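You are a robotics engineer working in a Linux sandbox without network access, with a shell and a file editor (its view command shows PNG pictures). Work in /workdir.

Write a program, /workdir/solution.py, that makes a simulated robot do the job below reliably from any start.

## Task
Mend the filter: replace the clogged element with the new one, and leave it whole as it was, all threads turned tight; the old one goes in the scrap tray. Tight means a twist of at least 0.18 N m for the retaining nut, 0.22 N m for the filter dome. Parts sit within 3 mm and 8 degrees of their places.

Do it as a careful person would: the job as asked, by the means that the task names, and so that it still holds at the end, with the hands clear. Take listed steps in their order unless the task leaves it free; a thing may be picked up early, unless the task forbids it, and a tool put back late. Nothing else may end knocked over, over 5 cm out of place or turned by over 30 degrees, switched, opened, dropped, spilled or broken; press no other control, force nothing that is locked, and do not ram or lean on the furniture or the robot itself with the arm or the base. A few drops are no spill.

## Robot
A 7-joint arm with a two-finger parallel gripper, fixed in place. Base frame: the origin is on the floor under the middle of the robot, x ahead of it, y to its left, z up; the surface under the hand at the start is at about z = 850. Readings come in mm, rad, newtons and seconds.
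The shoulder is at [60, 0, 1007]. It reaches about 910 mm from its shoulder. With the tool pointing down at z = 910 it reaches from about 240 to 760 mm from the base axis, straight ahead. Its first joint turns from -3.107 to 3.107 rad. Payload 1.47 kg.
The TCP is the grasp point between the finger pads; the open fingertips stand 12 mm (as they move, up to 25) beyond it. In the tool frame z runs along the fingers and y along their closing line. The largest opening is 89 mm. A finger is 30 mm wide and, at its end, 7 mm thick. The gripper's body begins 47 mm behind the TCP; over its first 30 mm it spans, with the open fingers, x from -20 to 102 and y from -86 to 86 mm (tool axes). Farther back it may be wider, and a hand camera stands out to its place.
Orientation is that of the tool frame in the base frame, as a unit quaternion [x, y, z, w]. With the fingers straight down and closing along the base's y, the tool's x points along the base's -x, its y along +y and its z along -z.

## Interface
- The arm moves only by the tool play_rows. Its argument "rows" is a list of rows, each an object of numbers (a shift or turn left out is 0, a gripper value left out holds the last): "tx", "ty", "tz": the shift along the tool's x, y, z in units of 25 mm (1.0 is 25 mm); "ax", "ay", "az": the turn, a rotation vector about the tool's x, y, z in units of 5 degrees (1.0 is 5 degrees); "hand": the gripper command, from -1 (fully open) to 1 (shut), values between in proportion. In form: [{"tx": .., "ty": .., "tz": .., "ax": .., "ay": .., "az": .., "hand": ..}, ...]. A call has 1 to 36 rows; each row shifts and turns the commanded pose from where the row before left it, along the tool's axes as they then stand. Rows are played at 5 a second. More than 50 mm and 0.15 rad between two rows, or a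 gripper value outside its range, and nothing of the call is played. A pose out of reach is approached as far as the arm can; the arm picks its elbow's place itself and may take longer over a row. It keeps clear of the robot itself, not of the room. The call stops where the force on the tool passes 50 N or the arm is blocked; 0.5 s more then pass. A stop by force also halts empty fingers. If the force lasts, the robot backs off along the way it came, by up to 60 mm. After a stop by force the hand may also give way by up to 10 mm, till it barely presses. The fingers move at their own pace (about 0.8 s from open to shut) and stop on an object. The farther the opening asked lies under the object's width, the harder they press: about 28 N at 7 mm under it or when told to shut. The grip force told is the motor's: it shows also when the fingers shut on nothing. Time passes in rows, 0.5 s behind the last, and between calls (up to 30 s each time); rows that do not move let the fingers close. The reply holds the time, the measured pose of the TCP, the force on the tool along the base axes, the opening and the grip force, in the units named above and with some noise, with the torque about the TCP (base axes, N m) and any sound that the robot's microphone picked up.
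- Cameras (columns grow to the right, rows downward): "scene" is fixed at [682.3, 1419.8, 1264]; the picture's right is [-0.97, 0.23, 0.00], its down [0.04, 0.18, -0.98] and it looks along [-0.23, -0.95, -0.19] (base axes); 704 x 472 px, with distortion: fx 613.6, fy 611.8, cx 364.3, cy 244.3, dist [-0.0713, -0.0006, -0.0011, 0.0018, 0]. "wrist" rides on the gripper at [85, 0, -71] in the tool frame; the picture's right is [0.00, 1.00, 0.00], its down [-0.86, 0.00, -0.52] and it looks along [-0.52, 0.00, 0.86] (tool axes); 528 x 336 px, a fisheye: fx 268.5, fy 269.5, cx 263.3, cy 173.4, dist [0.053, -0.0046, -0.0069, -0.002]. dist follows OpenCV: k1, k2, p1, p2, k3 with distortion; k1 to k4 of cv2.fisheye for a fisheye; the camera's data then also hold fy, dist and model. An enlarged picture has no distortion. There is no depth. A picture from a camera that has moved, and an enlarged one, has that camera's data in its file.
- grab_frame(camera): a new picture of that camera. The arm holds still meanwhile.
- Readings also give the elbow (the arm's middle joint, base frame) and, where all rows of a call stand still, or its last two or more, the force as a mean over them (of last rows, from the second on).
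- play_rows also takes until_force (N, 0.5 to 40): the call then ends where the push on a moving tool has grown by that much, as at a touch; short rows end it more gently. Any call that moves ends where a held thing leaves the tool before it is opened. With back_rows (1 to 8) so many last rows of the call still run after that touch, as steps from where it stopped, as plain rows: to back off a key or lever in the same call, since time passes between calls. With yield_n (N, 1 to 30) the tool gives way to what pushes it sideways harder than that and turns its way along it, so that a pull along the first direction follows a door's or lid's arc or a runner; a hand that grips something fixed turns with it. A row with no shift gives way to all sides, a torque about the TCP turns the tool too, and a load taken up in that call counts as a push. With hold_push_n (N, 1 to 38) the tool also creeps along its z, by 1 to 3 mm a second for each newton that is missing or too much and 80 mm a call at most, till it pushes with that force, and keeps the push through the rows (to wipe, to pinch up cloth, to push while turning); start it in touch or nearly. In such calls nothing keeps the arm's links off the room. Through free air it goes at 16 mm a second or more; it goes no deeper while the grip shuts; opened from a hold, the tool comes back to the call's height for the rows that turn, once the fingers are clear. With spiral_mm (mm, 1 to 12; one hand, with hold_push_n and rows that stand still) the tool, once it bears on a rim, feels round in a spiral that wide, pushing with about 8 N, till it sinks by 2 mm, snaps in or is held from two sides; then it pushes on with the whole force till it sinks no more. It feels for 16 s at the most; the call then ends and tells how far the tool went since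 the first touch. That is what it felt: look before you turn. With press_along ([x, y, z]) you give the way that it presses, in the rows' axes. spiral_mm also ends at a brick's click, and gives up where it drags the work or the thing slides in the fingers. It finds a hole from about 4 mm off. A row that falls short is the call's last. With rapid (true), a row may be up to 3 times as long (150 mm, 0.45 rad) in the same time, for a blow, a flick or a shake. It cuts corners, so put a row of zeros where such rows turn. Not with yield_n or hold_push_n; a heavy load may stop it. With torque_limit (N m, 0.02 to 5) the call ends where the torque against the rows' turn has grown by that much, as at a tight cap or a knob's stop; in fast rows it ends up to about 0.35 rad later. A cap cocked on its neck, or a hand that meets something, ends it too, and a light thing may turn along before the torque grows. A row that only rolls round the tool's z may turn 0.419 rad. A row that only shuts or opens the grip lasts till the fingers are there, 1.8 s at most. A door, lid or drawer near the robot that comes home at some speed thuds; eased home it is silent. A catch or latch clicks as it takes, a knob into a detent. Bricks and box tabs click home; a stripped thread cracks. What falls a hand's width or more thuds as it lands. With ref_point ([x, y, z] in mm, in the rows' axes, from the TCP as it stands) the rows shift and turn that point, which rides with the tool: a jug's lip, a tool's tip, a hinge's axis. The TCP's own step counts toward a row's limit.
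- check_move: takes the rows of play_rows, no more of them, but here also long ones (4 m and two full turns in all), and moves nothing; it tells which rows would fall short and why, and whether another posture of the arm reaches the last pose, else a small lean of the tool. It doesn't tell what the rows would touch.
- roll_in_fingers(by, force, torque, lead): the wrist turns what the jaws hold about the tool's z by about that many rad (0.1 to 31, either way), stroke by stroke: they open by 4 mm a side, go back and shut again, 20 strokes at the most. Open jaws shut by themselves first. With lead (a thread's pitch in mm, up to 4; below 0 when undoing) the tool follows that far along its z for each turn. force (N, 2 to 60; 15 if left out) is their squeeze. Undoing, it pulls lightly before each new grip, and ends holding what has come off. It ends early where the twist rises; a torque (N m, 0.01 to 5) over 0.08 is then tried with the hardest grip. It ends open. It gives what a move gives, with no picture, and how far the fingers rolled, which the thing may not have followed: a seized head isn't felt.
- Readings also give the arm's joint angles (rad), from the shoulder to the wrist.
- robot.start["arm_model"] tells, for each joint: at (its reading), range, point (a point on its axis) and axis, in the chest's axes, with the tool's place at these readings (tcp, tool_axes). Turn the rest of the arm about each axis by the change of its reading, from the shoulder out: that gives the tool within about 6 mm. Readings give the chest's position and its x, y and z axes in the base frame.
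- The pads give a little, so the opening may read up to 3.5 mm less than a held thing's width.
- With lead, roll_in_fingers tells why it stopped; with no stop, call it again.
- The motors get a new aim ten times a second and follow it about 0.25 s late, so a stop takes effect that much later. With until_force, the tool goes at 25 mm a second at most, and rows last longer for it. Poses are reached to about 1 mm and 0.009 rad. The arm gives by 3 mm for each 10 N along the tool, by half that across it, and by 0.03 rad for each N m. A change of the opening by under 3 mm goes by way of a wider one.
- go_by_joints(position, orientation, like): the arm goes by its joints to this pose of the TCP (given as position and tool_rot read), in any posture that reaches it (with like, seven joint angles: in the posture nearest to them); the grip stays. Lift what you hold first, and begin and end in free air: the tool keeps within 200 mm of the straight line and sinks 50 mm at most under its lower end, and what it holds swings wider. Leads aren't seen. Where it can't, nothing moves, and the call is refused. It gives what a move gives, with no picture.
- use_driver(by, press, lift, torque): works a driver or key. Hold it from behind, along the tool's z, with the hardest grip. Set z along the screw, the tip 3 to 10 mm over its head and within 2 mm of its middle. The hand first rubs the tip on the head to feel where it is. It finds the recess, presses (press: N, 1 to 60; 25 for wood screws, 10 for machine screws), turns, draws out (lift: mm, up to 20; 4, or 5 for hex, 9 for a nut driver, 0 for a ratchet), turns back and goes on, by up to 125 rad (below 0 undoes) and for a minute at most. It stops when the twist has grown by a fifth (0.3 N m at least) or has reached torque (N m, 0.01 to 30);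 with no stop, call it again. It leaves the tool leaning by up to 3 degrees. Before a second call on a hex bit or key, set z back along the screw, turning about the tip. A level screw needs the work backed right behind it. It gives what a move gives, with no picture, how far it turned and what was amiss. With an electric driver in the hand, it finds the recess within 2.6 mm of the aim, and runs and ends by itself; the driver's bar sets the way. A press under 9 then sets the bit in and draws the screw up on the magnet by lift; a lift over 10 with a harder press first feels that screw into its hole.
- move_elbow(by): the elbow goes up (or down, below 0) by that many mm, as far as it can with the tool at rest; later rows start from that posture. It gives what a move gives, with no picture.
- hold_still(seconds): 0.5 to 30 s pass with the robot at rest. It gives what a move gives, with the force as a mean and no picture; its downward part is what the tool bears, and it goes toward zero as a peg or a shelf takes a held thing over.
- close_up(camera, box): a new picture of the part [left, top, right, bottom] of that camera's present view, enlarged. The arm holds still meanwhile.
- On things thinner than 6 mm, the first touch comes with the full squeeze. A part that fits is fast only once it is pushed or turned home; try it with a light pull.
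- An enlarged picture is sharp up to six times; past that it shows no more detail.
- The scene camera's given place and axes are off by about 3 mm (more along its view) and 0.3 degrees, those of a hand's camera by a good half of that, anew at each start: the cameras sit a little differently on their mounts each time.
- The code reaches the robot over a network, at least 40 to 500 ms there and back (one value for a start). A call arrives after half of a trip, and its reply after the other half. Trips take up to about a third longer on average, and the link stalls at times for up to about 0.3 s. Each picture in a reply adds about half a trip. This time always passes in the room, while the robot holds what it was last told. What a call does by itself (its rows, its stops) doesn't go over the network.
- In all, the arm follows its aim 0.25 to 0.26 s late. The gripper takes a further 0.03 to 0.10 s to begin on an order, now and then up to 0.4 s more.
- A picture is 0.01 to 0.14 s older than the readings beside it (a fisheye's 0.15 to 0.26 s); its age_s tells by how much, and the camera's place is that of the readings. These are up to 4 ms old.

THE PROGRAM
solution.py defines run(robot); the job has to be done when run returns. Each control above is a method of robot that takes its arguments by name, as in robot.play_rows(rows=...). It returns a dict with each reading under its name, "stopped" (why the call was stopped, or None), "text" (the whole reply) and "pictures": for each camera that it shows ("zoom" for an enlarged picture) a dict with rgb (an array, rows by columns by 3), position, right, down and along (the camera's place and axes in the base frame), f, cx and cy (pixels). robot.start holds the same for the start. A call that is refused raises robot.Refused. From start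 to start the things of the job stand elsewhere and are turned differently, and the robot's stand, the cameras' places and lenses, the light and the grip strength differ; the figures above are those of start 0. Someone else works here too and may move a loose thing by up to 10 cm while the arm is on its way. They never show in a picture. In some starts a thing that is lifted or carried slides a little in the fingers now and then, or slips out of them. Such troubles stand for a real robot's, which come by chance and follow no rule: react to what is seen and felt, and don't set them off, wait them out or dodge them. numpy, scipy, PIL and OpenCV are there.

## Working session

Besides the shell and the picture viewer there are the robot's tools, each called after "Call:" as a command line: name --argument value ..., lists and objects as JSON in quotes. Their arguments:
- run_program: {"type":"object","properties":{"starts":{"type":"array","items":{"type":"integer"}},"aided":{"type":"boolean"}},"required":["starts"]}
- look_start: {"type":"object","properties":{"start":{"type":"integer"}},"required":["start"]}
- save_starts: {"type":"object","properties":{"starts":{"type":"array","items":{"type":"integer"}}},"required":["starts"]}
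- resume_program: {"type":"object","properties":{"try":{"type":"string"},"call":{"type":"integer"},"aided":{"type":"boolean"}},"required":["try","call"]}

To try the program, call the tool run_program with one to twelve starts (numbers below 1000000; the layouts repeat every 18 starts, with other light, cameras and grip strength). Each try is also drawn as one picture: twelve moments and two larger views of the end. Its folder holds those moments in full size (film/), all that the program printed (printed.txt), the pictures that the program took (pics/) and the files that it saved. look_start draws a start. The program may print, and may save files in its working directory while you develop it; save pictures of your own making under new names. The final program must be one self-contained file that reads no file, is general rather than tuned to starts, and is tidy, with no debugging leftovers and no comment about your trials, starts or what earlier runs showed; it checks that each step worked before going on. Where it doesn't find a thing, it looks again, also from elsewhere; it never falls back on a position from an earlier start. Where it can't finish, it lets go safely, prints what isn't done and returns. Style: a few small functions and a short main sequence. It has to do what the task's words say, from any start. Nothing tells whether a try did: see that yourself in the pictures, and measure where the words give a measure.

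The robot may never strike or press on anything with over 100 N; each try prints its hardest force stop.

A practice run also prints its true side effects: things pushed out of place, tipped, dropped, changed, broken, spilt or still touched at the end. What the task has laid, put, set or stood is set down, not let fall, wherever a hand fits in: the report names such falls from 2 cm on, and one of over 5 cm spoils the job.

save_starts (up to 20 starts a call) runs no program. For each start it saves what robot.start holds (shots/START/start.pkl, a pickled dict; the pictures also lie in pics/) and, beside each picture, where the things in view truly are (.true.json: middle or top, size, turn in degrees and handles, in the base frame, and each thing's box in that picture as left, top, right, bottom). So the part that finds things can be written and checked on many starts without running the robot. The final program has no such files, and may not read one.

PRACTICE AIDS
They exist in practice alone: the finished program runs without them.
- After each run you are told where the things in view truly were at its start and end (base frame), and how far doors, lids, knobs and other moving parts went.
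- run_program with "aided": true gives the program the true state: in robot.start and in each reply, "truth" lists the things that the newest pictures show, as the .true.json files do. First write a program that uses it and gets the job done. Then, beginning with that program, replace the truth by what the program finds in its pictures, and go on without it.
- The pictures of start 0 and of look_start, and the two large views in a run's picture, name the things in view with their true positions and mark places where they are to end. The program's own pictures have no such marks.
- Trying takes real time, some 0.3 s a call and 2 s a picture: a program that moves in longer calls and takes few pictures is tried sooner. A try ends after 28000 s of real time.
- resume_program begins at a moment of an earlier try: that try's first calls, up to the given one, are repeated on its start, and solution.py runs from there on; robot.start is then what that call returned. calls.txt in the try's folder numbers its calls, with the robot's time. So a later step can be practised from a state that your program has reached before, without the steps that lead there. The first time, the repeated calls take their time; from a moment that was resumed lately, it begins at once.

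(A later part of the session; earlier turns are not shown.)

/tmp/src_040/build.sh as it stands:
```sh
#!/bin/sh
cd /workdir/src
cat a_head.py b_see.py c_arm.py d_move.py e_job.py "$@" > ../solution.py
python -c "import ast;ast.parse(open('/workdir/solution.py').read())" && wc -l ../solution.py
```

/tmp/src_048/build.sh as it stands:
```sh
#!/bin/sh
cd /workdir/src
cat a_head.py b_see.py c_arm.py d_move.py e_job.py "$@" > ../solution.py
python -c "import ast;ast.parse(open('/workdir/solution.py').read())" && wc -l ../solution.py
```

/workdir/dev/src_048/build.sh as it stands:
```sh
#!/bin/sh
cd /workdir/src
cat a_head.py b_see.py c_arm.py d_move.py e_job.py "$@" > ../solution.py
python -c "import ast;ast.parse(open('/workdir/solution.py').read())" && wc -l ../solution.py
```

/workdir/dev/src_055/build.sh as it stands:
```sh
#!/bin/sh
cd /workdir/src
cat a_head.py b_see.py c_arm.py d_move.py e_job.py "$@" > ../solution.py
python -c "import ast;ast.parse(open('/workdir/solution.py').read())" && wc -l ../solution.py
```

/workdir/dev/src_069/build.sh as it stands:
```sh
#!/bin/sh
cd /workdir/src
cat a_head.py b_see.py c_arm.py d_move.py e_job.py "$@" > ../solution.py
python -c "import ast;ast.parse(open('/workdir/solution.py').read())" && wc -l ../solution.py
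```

```bash
cd /workdir/src; ./build.sh; cp ../solution.py ../dev/solution_072_clean.py; rm -rf ../dev/src_072; cp -r . ../dev/src_072; diff ../dev/solution_069_clean.py ../solution.py
```

```text
1132 ../solution.py
17a18
> BLOCK = 48.0                # the filter's block and its fittings leave no room for a part this near to its axis
696c697
<         on_bench = ramp(cv2.blur(self.bare.astype(np.float32), (41, 41)), 0.5) * (distance(self.xy, self.axis) > 48)
---
>         on_bench = ramp(cv2.blur(self.bare.astype(np.float32), (41, 41)), 0.5) * (distance(self.xy, self.axis) > BLOCK)
867a869
>         standing, lying = (distance([axis, middle], self.bench.axis) > BLOCK) * [standing, lying]
```

Call:
run_program --starts '[36012,36013,36014,36015,36016,36017,36018,36019,36020,36021,36022,36023]'

```text
start 36012: the program ran to its end; ended at 741 s after 355 calls; force stops 0; side effects: none; picture: runs/072_start36012/film.png
truly, at the start (base frame, mm): new element middle [545.0, 394.0, 870.0], turned 75.0 degrees; retaining nut middle [530.0, 290.0, 943.0], turned -135.0 degrees; filter dome middle [530.0, 290.0, 922.0], turned -135.0 degrees; clogged element middle [530.0, 290.0, 916.0], turned -135.0 degrees; vac scrap top [449.0, 180.0, 854.0], turned -135.0 degrees; scrap tray middle [449.0, 180.0, 864.0], turned -135.0 degrees; leaflet middle [703.0, 97.0, 983.0], turned -121.0 degrees
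truly, at the end (base frame, mm): new element middle [531.0, 290.0, 916.0], turned 67.0 degrees; retaining nut middle [530.0, 290.0, 943.0], turned 30.0 degrees; filter dome middle [530.0, 290.0, 922.0], turned 84.0 degrees; clogged element middle [451.0, 183.0, 874.0], turned -119.0 degrees; vac scrap top [449.0, 180.0, 854.0], turned -135.0 degrees; scrap tray middle [449.0, 180.0, 864.0], turned -135.0 degrees; leaflet middle [703.0, 97.0, 983.0], turned -121.0 degrees
The filter is mended.

start 36013: the program ran to its end; ended at 599 s after 316 calls; force stops 0; side effects: none; picture: runs/072_start36013/film.png
truly, at the start (base frame, mm): new element middle [423.0, 425.0, 870.0], turned 171.0 degrees; retaining nut middle [389.0, 290.0, 943.0], turned -135.0 degrees; filter dome middle [389.0, 290.0, 922.0], turned -135.0 degrees; clogged element middle [389.0, 290.0, 916.0], turned -135.0 degrees; vac scrap top [264.0, 348.0, 854.0], turned -46.0 degrees; scrap tray middle [264.0, 348.0, 864.0], turned -46.0 degrees
truly, at the end (base frame, mm): new element middle [389.0, 290.0, 916.0], turned 162.0 degrees; retaining nut middle [389.0, 290.0, 943.0], turned 69.0 degrees; filter dome middle [389.0, 290.0, 922.0], turned 157.0 degrees; clogged element middle [263.0, 351.0, 874.0], turned -118.0 degrees; vac scrap top [264.0, 348.0, 854.0], turned -46.0 degrees; leaflet middle [512.0, 141.0, 983.0], turned -135.0 degrees; scrap tray middle [264.0, 348.0, 864.0], turned -46.0 degrees
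The filter is mended.

start 36014: the program ran to its end; ended at 593 s after 295 calls; force stops 0; side effects: none; picture: runs/072_start36014/film.png
truly, at the start (base frame, mm): new element middle [476.0, 56.0, 870.0], turned -77.0 degrees; retaining nut middle [523.0, 283.0, 943.0], turned -45.0 degrees; filter dome middle [523.0, 283.0, 922.0], turned -45.0 degrees; clogged element middle [523.0, 283.0, 916.0], turned -45.0 degrees; vac scrap top [633.0, 202.0, 854.0], turned -45.0 degrees
truly, at the end (base frame, mm): new element middle [524.0, 283.0, 916.0], turned -54.0 degrees; retaining nut middle [523.0, 283.0, 943.0], turned -146.0 degrees; filter dome middle [523.0, 283.0, 922.0], turned -141.0 degrees; clogged element middle [634.0, 203.0, 874.0], turned -12.0 degrees; vac scrap top [633.0, 202.0, 854.0], turned -45.0 degrees; scrap tray middle [633.0, 202.0, 864.0], turned -45.0 degrees; leaflet middle [684.0, 477.0, 983.0], turned -40.0 degrees
The filter is mended.

start 36015: the program ran to its end; ended at 642 s after 309 calls; force stops 0; side effects: none; picture: runs/072_start36015/film.png
truly, at the start (base frame, mm): new element middle [455.0, 461.0, 870.0], turned 79.0 degrees; retaining nut middle [566.0, 325.0, 943.0], turned -135.0 degrees; filter dome middle [566.0, 325.0, 922.0], turned -135.0 degrees; clogged element middle [566.0, 325.0, 916.0], turned -135.0 degrees; vac scrap top [484.0, 216.0, 854.0], turned -135.0 degrees; scrap tray middle [484.0, 216.0, 864.0], turned -135.0 degrees; leaflet middle [712.0, 163.0, 983.0], turned -133.0 degrees
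truly, at the end (base frame, mm): new element middle [566.0, 325.0, 916.0], turned 40.0 degrees; retaining nut middle [566.0, 325.0, 943.0], turned 8.0 degrees; filter dome middle [566.0, 325.0, 922.0], turned 100.0 degrees; clogged element middle [486.0, 217.0, 874.0], turned -119.0 degrees; vac scrap top [484.0, 216.0, 854.0], turned -135.0 degrees; leaflet middle [712.0, 163.0, 983.0], turned -133.0 degrees; scrap tray middle [484.0, 216.0, 864.0], turned -135.0 degrees
The filter is mended.

start 36016: the program ran to its end; ended at 647 s after 321 calls; force stops 0; side effects: none; picture: runs/072_start36016/film.png
truly, at the start (base frame, mm): new element middle [446.0, 615.0, 870.0], turned -124.0 degrees; retaining nut middle [460.0, 431.0, 943.0], turned -135.0 degrees; filter dome middle [460.0, 431.0, 922.0], turned -135.0 degrees; clogged element middle [460.0, 431.0, 916.0], turned -135.0 degrees; vac scrap top [331.0, 487.0, 854.0], turned 79.0 degrees
truly, at the end (base frame, mm): new element middle [460.0, 431.0, 916.0], turned -163.0 degrees; retaining nut middle [460.0, 431.0, 943.0], turned 15.0 degrees; filter dome middle [460.0, 431.0, 922.0], turned 133.0 degrees; clogged element middle [333.0, 488.0, 874.0], turned -122.0 degrees; vac scrap top [331.0, 487.0, 854.0], turned 79.0 degrees; leaflet middle [652.0, 329.0, 983.0], turned -148.0 degrees; scrap tray middle [331.0, 487.0, 864.0], turned 79.0 degrees
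The filter is mended.

start 36017: the program ran to its end; ended at 614 s after 311 calls; force stops 0; side effects: none; picture: runs/072_start36017/film.png
truly, at the start (base frame, mm): new element middle [473.0, 535.0, 870.0], turned 88.0 degrees; retaining nut middle [530.0, 290.0, 943.0], turned -135.0 degrees; filter dome middle [530.0, 290.0, 922.0], turned -135.0 degrees; clogged element middle [530.0, 290.0, 916.0], turned -135.0 degrees; vac scrap top [414.0, 327.0, 854.0], turned 136.0 degrees; leaflet middle [633.0, 117.0, 983.0], turned -116.0 degrees; scrap tray middle [414.0, 327.0, 864.0], turned 136.0 degrees
truly, at the end (base frame, mm): new element middle [530.0, 291.0, 916.0], turned 67.0 degrees; retaining nut middle [530.0, 290.0, 943.0], turned 37.0 degrees; filter dome middle [530.0, 290.0, 922.0], turned 108.0 degrees; clogged element middle [415.0, 328.0, 874.0], turned -101.0 degrees; vac scrap top [414.0, 327.0, 854.0], turned 136.0 degrees; leaflet middle [633.0, 117.0, 983.0], turned -116.0 degrees; scrap tray middle [414.0, 327.0, 864.0], turned 136.0 degrees
The filter is mended.

start 36018: the program ran to its end; ended at 809 s after 343 calls; force stops 0; side effects: none; picture: runs/072_start36018/film.png
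truly, at the start (base frame, mm): new element middle [459.0, 417.0, 870.0], turned 35.0 degrees; retaining nut middle [495.0, 325.0, 943.0], turned -135.0 degrees; filter dome middle [495.0, 325.0, 922.0], turned -135.0 degrees; clogged element middle [495.0, 325.0, 916.0], turned -135.0 degrees; vac scrap top [414.0, 216.0, 854.0], turned -135.0 degrees
truly, at the end (base frame, mm): new element middle [495.0, 326.0, 916.0], turned 26.0 degrees; retaining nut middle [495.0, 325.0, 943.0], turned -107.0 degrees; filter dome middle [495.0, 325.0, 922.0], turned 106.0 degrees; clogged element middle [415.0, 218.0, 874.0], turned -163.0 degrees; vac scrap top [414.0, 216.0, 854.0], turned -135.0 degrees; leaflet middle [622.0, 150.0, 983.0], turned -143.0 degrees; scrap tray middle [414.0, 216.0, 864.0], turned -135.0 degrees
Trying again: the retaining nut slipped out.
The filter is mended.

start 36019: the program ran to its end; ended at 648 s after 317 calls; force stops 0; side effects: none; picture: runs/072_start36019/film.png
truly, at the start (base frame, mm): new element middle [513.0, 539.0, 870.0], turned 96.0 degrees; retaining nut middle [495.0, 325.0, 943.0], turned -135.0 degrees; filter dome middle [495.0, 325.0, 922.0], turned -135.0 degrees; clogged element middle [495.0, 325.0, 916.0], turned -135.0 degrees; vac scrap top [414.0, 216.0, 854.0], turned -135.0 degrees; scrap tray middle [414.0, 216.0, 864.0], turned -135.0 degrees
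truly, at the end (base frame, mm): new element middle [495.0, 325.0, 916.0], turned 82.0 degrees; retaining nut middle [495.0, 325.0, 943.0], turned -7.0 degrees; filter dome middle [495.0, 325.0, 922.0], turned 107.0 degrees; clogged element middle [415.0, 217.0, 874.0], turned -141.0 degrees; vac scrap top [414.0, 216.0, 854.0], turned -135.0 degrees; scrap tray middle [414.0, 216.0, 864.0], turned -135.0 degrees; leaflet middle [642.0, 142.0, 983.0], turned -122.0 degrees
The filter is mended.

start 36020: the program ran to its end; ended at 599 s after 292 calls; force stops 0; side effects: none; picture: runs/072_start36020/film.png
truly, at the start (base frame, mm): new element middle [629.0, 427.0, 870.0], turned 125.0 degrees; retaining nut middle [566.0, 325.0, 943.0], turned -135.0 degrees; filter dome middle [566.0, 325.0, 922.0], turned -135.0 degrees; clogged element middle [566.0, 325.0, 916.0], turned -135.0 degrees; vac scrap top [484.0, 216.0, 854.0], turned -135.0 degrees
truly, at the end (base frame, mm): new element middle [565.0, 325.0, 916.0], turned 120.0 degrees; retaining nut middle [566.0, 325.0, 943.0], turned 118.0 degrees; filter dome middle [566.0, 325.0, 922.0], turned 122.0 degrees; clogged element middle [485.0, 217.0, 874.0], turned -137.0 degrees; vac scrap top [484.0, 216.0, 854.0], turned -135.0 degrees; scrap tray middle [484.0, 216.0, 864.0], turned -135.0 degrees; leaflet middle [723.0, 155.0, 983.0], turned -119.0 degrees
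The filter is mended.

start 36021: the program ran to its end; ended at 686 s after 312 calls; force stops 0; side effects: none; picture: runs/072_start36021/film.png
truly, at the start (base frame, mm): new element middle [602.0, 435.0, 870.0], turned 121.0 degrees; retaining nut middle [601.0, 290.0, 943.0], turned -135.0 degrees; filter dome middle [601.0, 290.0, 922.0], turned -135.0 degrees; clogged element middle [601.0, 290.0, 916.0], turned -135.0 degrees; vac scrap top [477.0, 380.0, 854.0], turned 122.0 degrees; scrap tray middle [477.0, 380.0, 864.0], turned 122.0 degrees
truly, at the end (base frame, mm): new element middle [601.0, 290.0, 916.0], turned 110.0 degrees; retaining nut middle [601.0, 290.0, 943.0], turned -72.0 degrees; filter dome middle [601.0, 290.0, 922.0], turned 88.0 degrees; clogged element middle [477.0, 381.0, 874.0], turned -99.0 degrees; vac scrap top [477.0, 380.0, 854.0], turned 122.0 degrees; leaflet middle [741.0, 140.0, 983.0], turned -131.0 degrees; scrap tray middle [477.0, 380.0, 864.0], turned 122.0 degrees
The filter is mended.

start 36022: the program ran to its end; ended at 721 s after 330 calls; force stops 0; side effects: none; picture: runs/072_start36022/film.png
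truly, at the start (base frame, mm): new element middle [683.0, 319.0, 870.0], turned -7.0 degrees; retaining nut middle [566.0, 255.0, 943.0], turned -135.0 degrees; filter dome middle [566.0, 255.0, 922.0], turned -135.0 degrees; clogged element middle [566.0, 255.0, 916.0], turned -135.0 degrees; vac scrap top [480.0, 381.0, 854.0], turned 34.0 degrees
truly, at the end (base frame, mm): new element middle [565.0, 255.0, 916.0], turned 27.0 degrees; retaining nut middle [566.0, 255.0, 943.0], turned -80.0 degrees; filter dome middle [566.0, 255.0, 922.0], turned 38.0 degrees; clogged element middle [481.0, 384.0, 874.0], turned -97.0 degrees; vac scrap top [480.0, 381.0, 854.0], turned 34.0 degrees; scrap tray middle [480.0, 381.0, 864.0], turned 34.0 degrees; leaflet middle [753.0, 88.0, 983.0], turned -127.0 degrees
The filter is mended.

start 36023: the program ran to its end; ended at 594 s after 306 calls; force stops 0; side effects: none; picture: runs/072_start36023/film.png
truly, at the start (base frame, mm): new element middle [244.0, 415.0, 870.0], turned 132.0 degrees; retaining nut middle [424.0, 325.0, 943.0], turned -135.0 degrees; filter dome middle [424.0, 325.0, 922.0], turned -135.0 degrees; clogged element middle [424.0, 325.0, 916.0], turned -135.0 degrees; vac scrap top [327.0, 350.0, 854.0], turned 135.0 degrees; leaflet middle [574.0, 227.0, 983.0], turned -134.0 degrees; scrap tray middle [327.0, 350.0, 864.0], turned 135.0 degrees
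truly, at the end (base frame, mm): new element middle [425.0, 326.0, 916.0], turned 105.0 degrees; retaining nut middle [424.0, 325.0, 943.0], turned 175.0 degrees; filter dome middle [424.0, 325.0, 922.0], turned 130.0 degrees; clogged element middle [328.0, 351.0, 874.0], turned -105.0 degrees; vac scrap top [327.0, 350.0, 854.0], turned 135.0 degrees; leaflet middle [574.0, 227.0, 983.0], turned -134.0 degrees; scrap tray middle [327.0, 350.0, 864.0], turned 135.0 degrees
The filter is mended.
```

Call:
run_program --starts '[36024,36025,36026,36027,36028,36029]'

```text
start 36024: the program ran to its end; ended at 634 s after 316 calls; force stops 0; side effects: none; picture: runs/073_start36024/film.png
truly, at the start (base frame, mm): new element middle [425.0, 534.0, 870.0], turned 106.0 degrees; retaining nut middle [495.0, 396.0, 943.0], turned -135.0 degrees; filter dome middle [495.0, 396.0, 922.0], turned -135.0 degrees; clogged element middle [495.0, 396.0, 916.0], turned -135.0 degrees; vac scrap top [414.0, 286.0, 854.0], turned -135.0 degrees; leaflet middle [608.0, 182.0, 983.0], turned -138.0 degrees; scrap tray middle [414.0, 286.0, 864.0], turned -135.0 degrees
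truly, at the end (base frame, mm): new element middle [495.0, 396.0, 916.0], turned 92.0 degrees; retaining nut middle [495.0, 396.0, 943.0], turned -55.0 degrees; filter dome middle [495.0, 396.0, 922.0], turned 80.0 degrees; clogged element middle [415.0, 289.0, 874.0], turned -139.0 degrees; vac scrap top [414.0, 286.0, 854.0], turned -135.0 degrees; scrap tray middle [414.0, 286.0, 864.0], turned -135.0 degrees; leaflet middle [608.0, 182.0, 983.0], turned -138.0 degrees
The filter is mended.

start 36025: the program ran to its end; ended at 764 s after 342 calls; force stops 0; side effects: none; picture: runs/073_start36025/film.png
truly, at the start (base frame, mm): new element middle [405.0, 364.0, 870.0], turned 27.0 degrees; retaining nut middle [495.0, 325.0, 943.0], turned -135.0 degrees; filter dome middle [495.0, 325.0, 922.0], turned -135.0 degrees; clogged element middle [495.0, 325.0, 916.0], turned -135.0 degrees; vac scrap top [414.0, 216.0, 854.0], turned -135.0 degrees; scrap tray middle [414.0, 216.0, 864.0], turned -135.0 degrees
truly, at the end (base frame, mm): new element middle [495.0, 326.0, 916.0], turned -3.0 degrees; retaining nut middle [495.0, 325.0, 943.0], turned -61.0 degrees; filter dome middle [495.0, 325.0, 922.0], turned 61.0 degrees; clogged element middle [416.0, 218.0, 874.0], turned -140.0 degrees; vac scrap top [414.0, 216.0, 854.0], turned -135.0 degrees; scrap tray middle [414.0, 216.0, 864.0], turned -135.0 degrees; leaflet middle [681.0, 149.0, 983.0], turned -124.0 degrees
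The filter is mended.

start 36026: the program ran to its end; ended at 609 s after 298 calls; force stops 0; side effects: none; picture: runs/073_start36026/film.png
truly, at the start (base frame, mm): new element middle [383.0, 602.0, 870.0], turned -138.0 degrees; retaining nut middle [460.0, 431.0, 943.0], turned -135.0 degrees; filter dome middle [460.0, 431.0, 922.0], turned -135.0 degrees; clogged element middle [460.0, 431.0, 916.0], turned -135.0 degrees; vac scrap top [342.0, 477.0, 854.0], turned 170.0 degrees; scrap tray middle [342.0, 477.0, 864.0], turned 170.0 degrees
truly, at the end (base frame, mm): new element middle [460.0, 431.0, 916.0], turned -153.0 degrees; retaining nut middle [460.0, 431.0, 943.0], turned -53.0 degrees; filter dome middle [460.0, 431.0, 922.0], turned 126.0 degrees; clogged element middle [341.0, 480.0, 874.0], turned -123.0 degrees; vac scrap top [342.0, 477.0, 854.0], turned 170.0 degrees; leaflet middle [572.0, 268.0, 983.0], turned -117.0 degrees; scrap tray middle [342.0, 477.0, 864.0], turned 170.0 degrees
The filter is mended.

start 36027: the program ran to its end; ended at 699 s after 298 calls; force stops 0; side effects: none; picture: runs/073_start36027/film.png
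truly, at the start (base frame, mm): new element middle [383.0, 485.0, 870.0], turned 68.0 degrees; retaining nut middle [424.0, 325.0, 943.0], turned -135.0 degrees; filter dome middle [424.0, 325.0, 922.0], turned -135.0 degrees; clogged element middle [424.0, 325.0, 916.0], turned -135.0 degrees; vac scrap top [302.0, 409.0, 854.0], turned 147.0 degrees; scrap tray middle [302.0, 409.0, 864.0], turned 147.0 degrees; leaflet middle [524.0, 161.0, 983.0], turned -155.0 degrees
truly, at the end (base frame, mm): new element middle [425.0, 325.0, 916.0], turned 53.0 degrees; retaining nut middle [424.0, 325.0, 943.0], turned 65.0 degrees; filter dome middle [424.0, 325.0, 922.0], turned 135.0 degrees; clogged element middle [301.0, 410.0, 874.0], turned -118.0 degrees; vac scrap top [302.0, 410.0, 854.0], turned 147.0 degrees; leaflet middle [524.0, 161.0, 983.0], turned -155.0 degrees; scrap tray middle [302.0, 410.0, 864.0], turned 147.0 degrees
The filter is mended.

start 36028: the program ran to its end; ended at 704 s after 322 calls; force stops 0; side effects: none; picture: runs/073_start36028/film.png
truly, at the start (base frame, mm): new element middle [539.0, 516.0, 870.0], turned -41.0 degrees; retaining nut middle [495.0, 325.0, 943.0], turned -135.0 degrees; filter dome middle [495.0, 325.0, 922.0], turned -135.0 degrees; clogged element middle [495.0, 325.0, 916.0], turned -135.0 degrees; vac scrap top [349.0, 400.0, 854.0], turned 144.0 degrees; leaflet middle [672.0, 183.0, 983.0], turned -130.0 degrees
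truly, at the end (base frame, mm): new element middle [495.0, 325.0, 916.0], turned -52.0 degrees; retaining nut middle [495.0, 325.0, 943.0], turned 15.0 degrees; filter dome middle [495.0, 325.0, 922.0], turned 108.0 degrees; clogged element middle [350.0, 401.0, 874.0], turned -119.0 degrees; vac scrap top [349.0, 400.0, 854.0], turned 144.0 degrees; leaflet middle [672.0, 183.0, 983.0], turned -130.0 degrees; scrap tray middle [349.0, 400.0, 864.0], turned 144.0 degrees
The filter is mended.

start 36029: the program ran to its end; ended at 640 s after 323 calls; force stops 0; side effects: none; picture: runs/073_start36029/film.png
truly, at the start (base frame, mm): new element middle [417.0, 391.0, 870.0], turned -18.0 degrees; retaining nut middle [389.0, 290.0, 943.0], turned -135.0 degrees; filter dome middle [389.0, 290.0, 922.0], turned -135.0 degrees; clogged element middle [389.0, 290.0, 916.0], turned -135.0 degrees; vac scrap top [308.0, 180.0, 854.0], turned -135.0 degrees; leaflet middle [558.0, 90.0, 983.0], turned -148.0 degrees; scrap tray middle [308.0, 180.0, 864.0], turned -135.0 degrees
truly, at the end (base frame, mm): new element middle [389.0, 290.0, 916.0], turned -24.0 degrees; retaining nut middle [389.0, 290.0, 943.0], turned -33.0 degrees; filter dome middle [389.0, 290.0, 922.0], turned 139.0 degrees; clogged element middle [309.0, 183.0, 874.0], turned -122.0 degrees; vac scrap top [308.0, 180.0, 854.0], turned -135.0 degrees; scrap tray middle [308.0, 180.0, 864.0], turned -135.0 degrees; leaflet middle [558.0, 90.0, 983.0], turned -148.0 degrees
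The filter is mended.
```

View /workdir/runs/072_start36018/film.png

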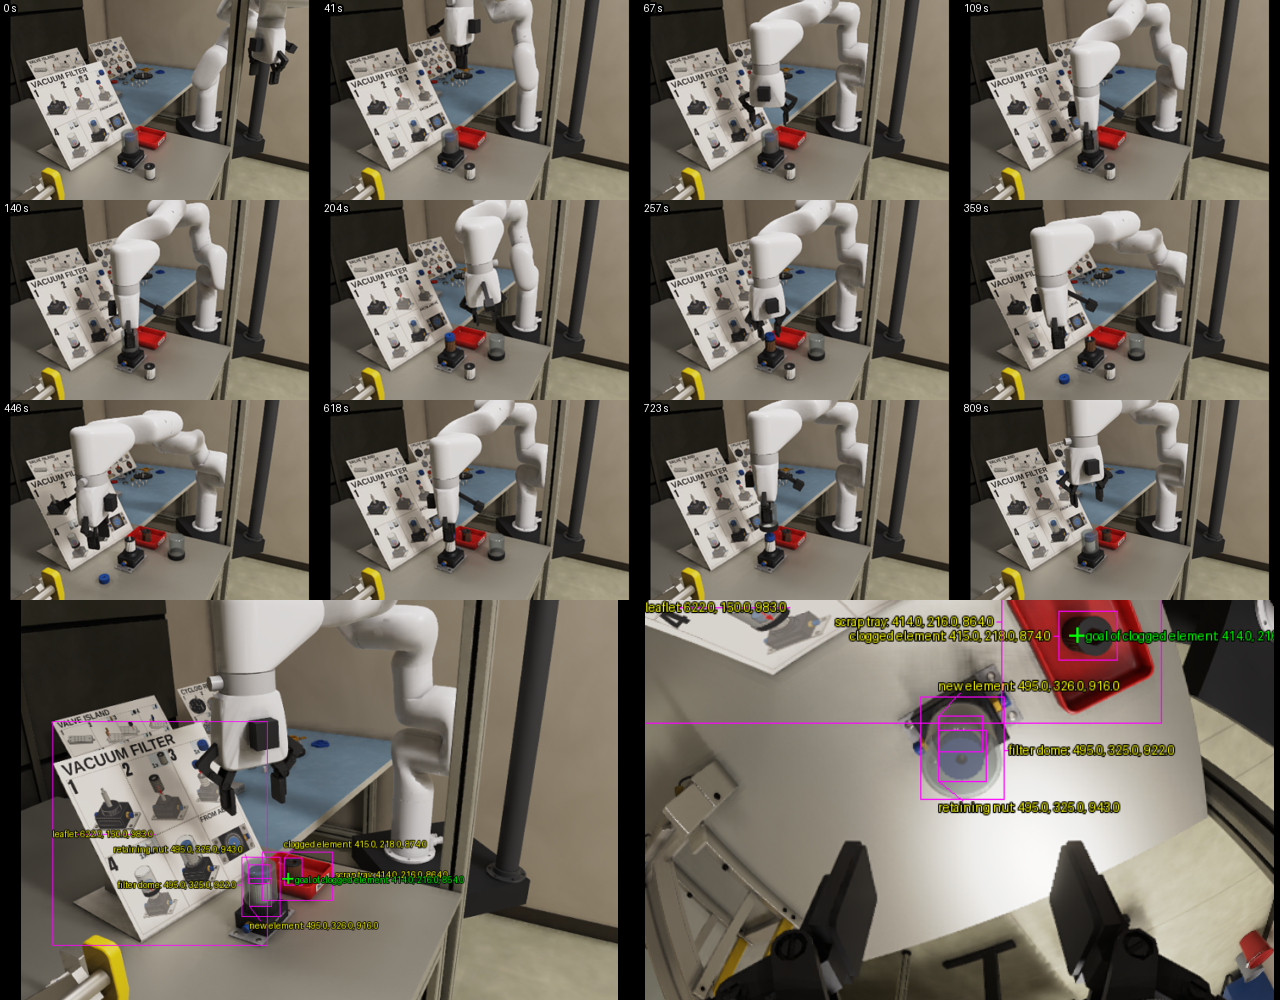

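```bash
cd /workdir; cmp solution.py runs/073_start36029/solution.py && echo "solution.py is the tested file"; grep -c "" solution.py; grep -n "truth\|pickle\|_S\[" solution.py; tail -22 solution.py
```

```text
solution.py is the tested file
1132
            if arm.held:
                self.let_go(arm.held)
            arm.rise(BENCH + 210)


def run(robot):
    job = Job(Arm(robot))
    steps = [("find the filter and its parts", job.bench.explore),
             ("take the dome off", lambda: job.remove(DOME, job.park)),
             ("take the nut off", lambda: job.remove(NUT, job.park)),
             ("put the clogged element in the tray", lambda: job.remove(OLD, job.scrap)),
             ("fit the new element", lambda: job.install(NEW)),
             ("screw the nut on", lambda: job.install(NUT)),
             ("screw the dome on", lambda: job.install(DOME))]
    try:
        while steps:
            steps[0][1]()
            steps.pop(0)
        print("The filter is mended.")
    except (Failed, robot.Refused) as trouble:
        print(f"Stopped: {trouble}. Not done: {'; '.join(name for name, _ in steps)}.")
    job.withdraw()
```

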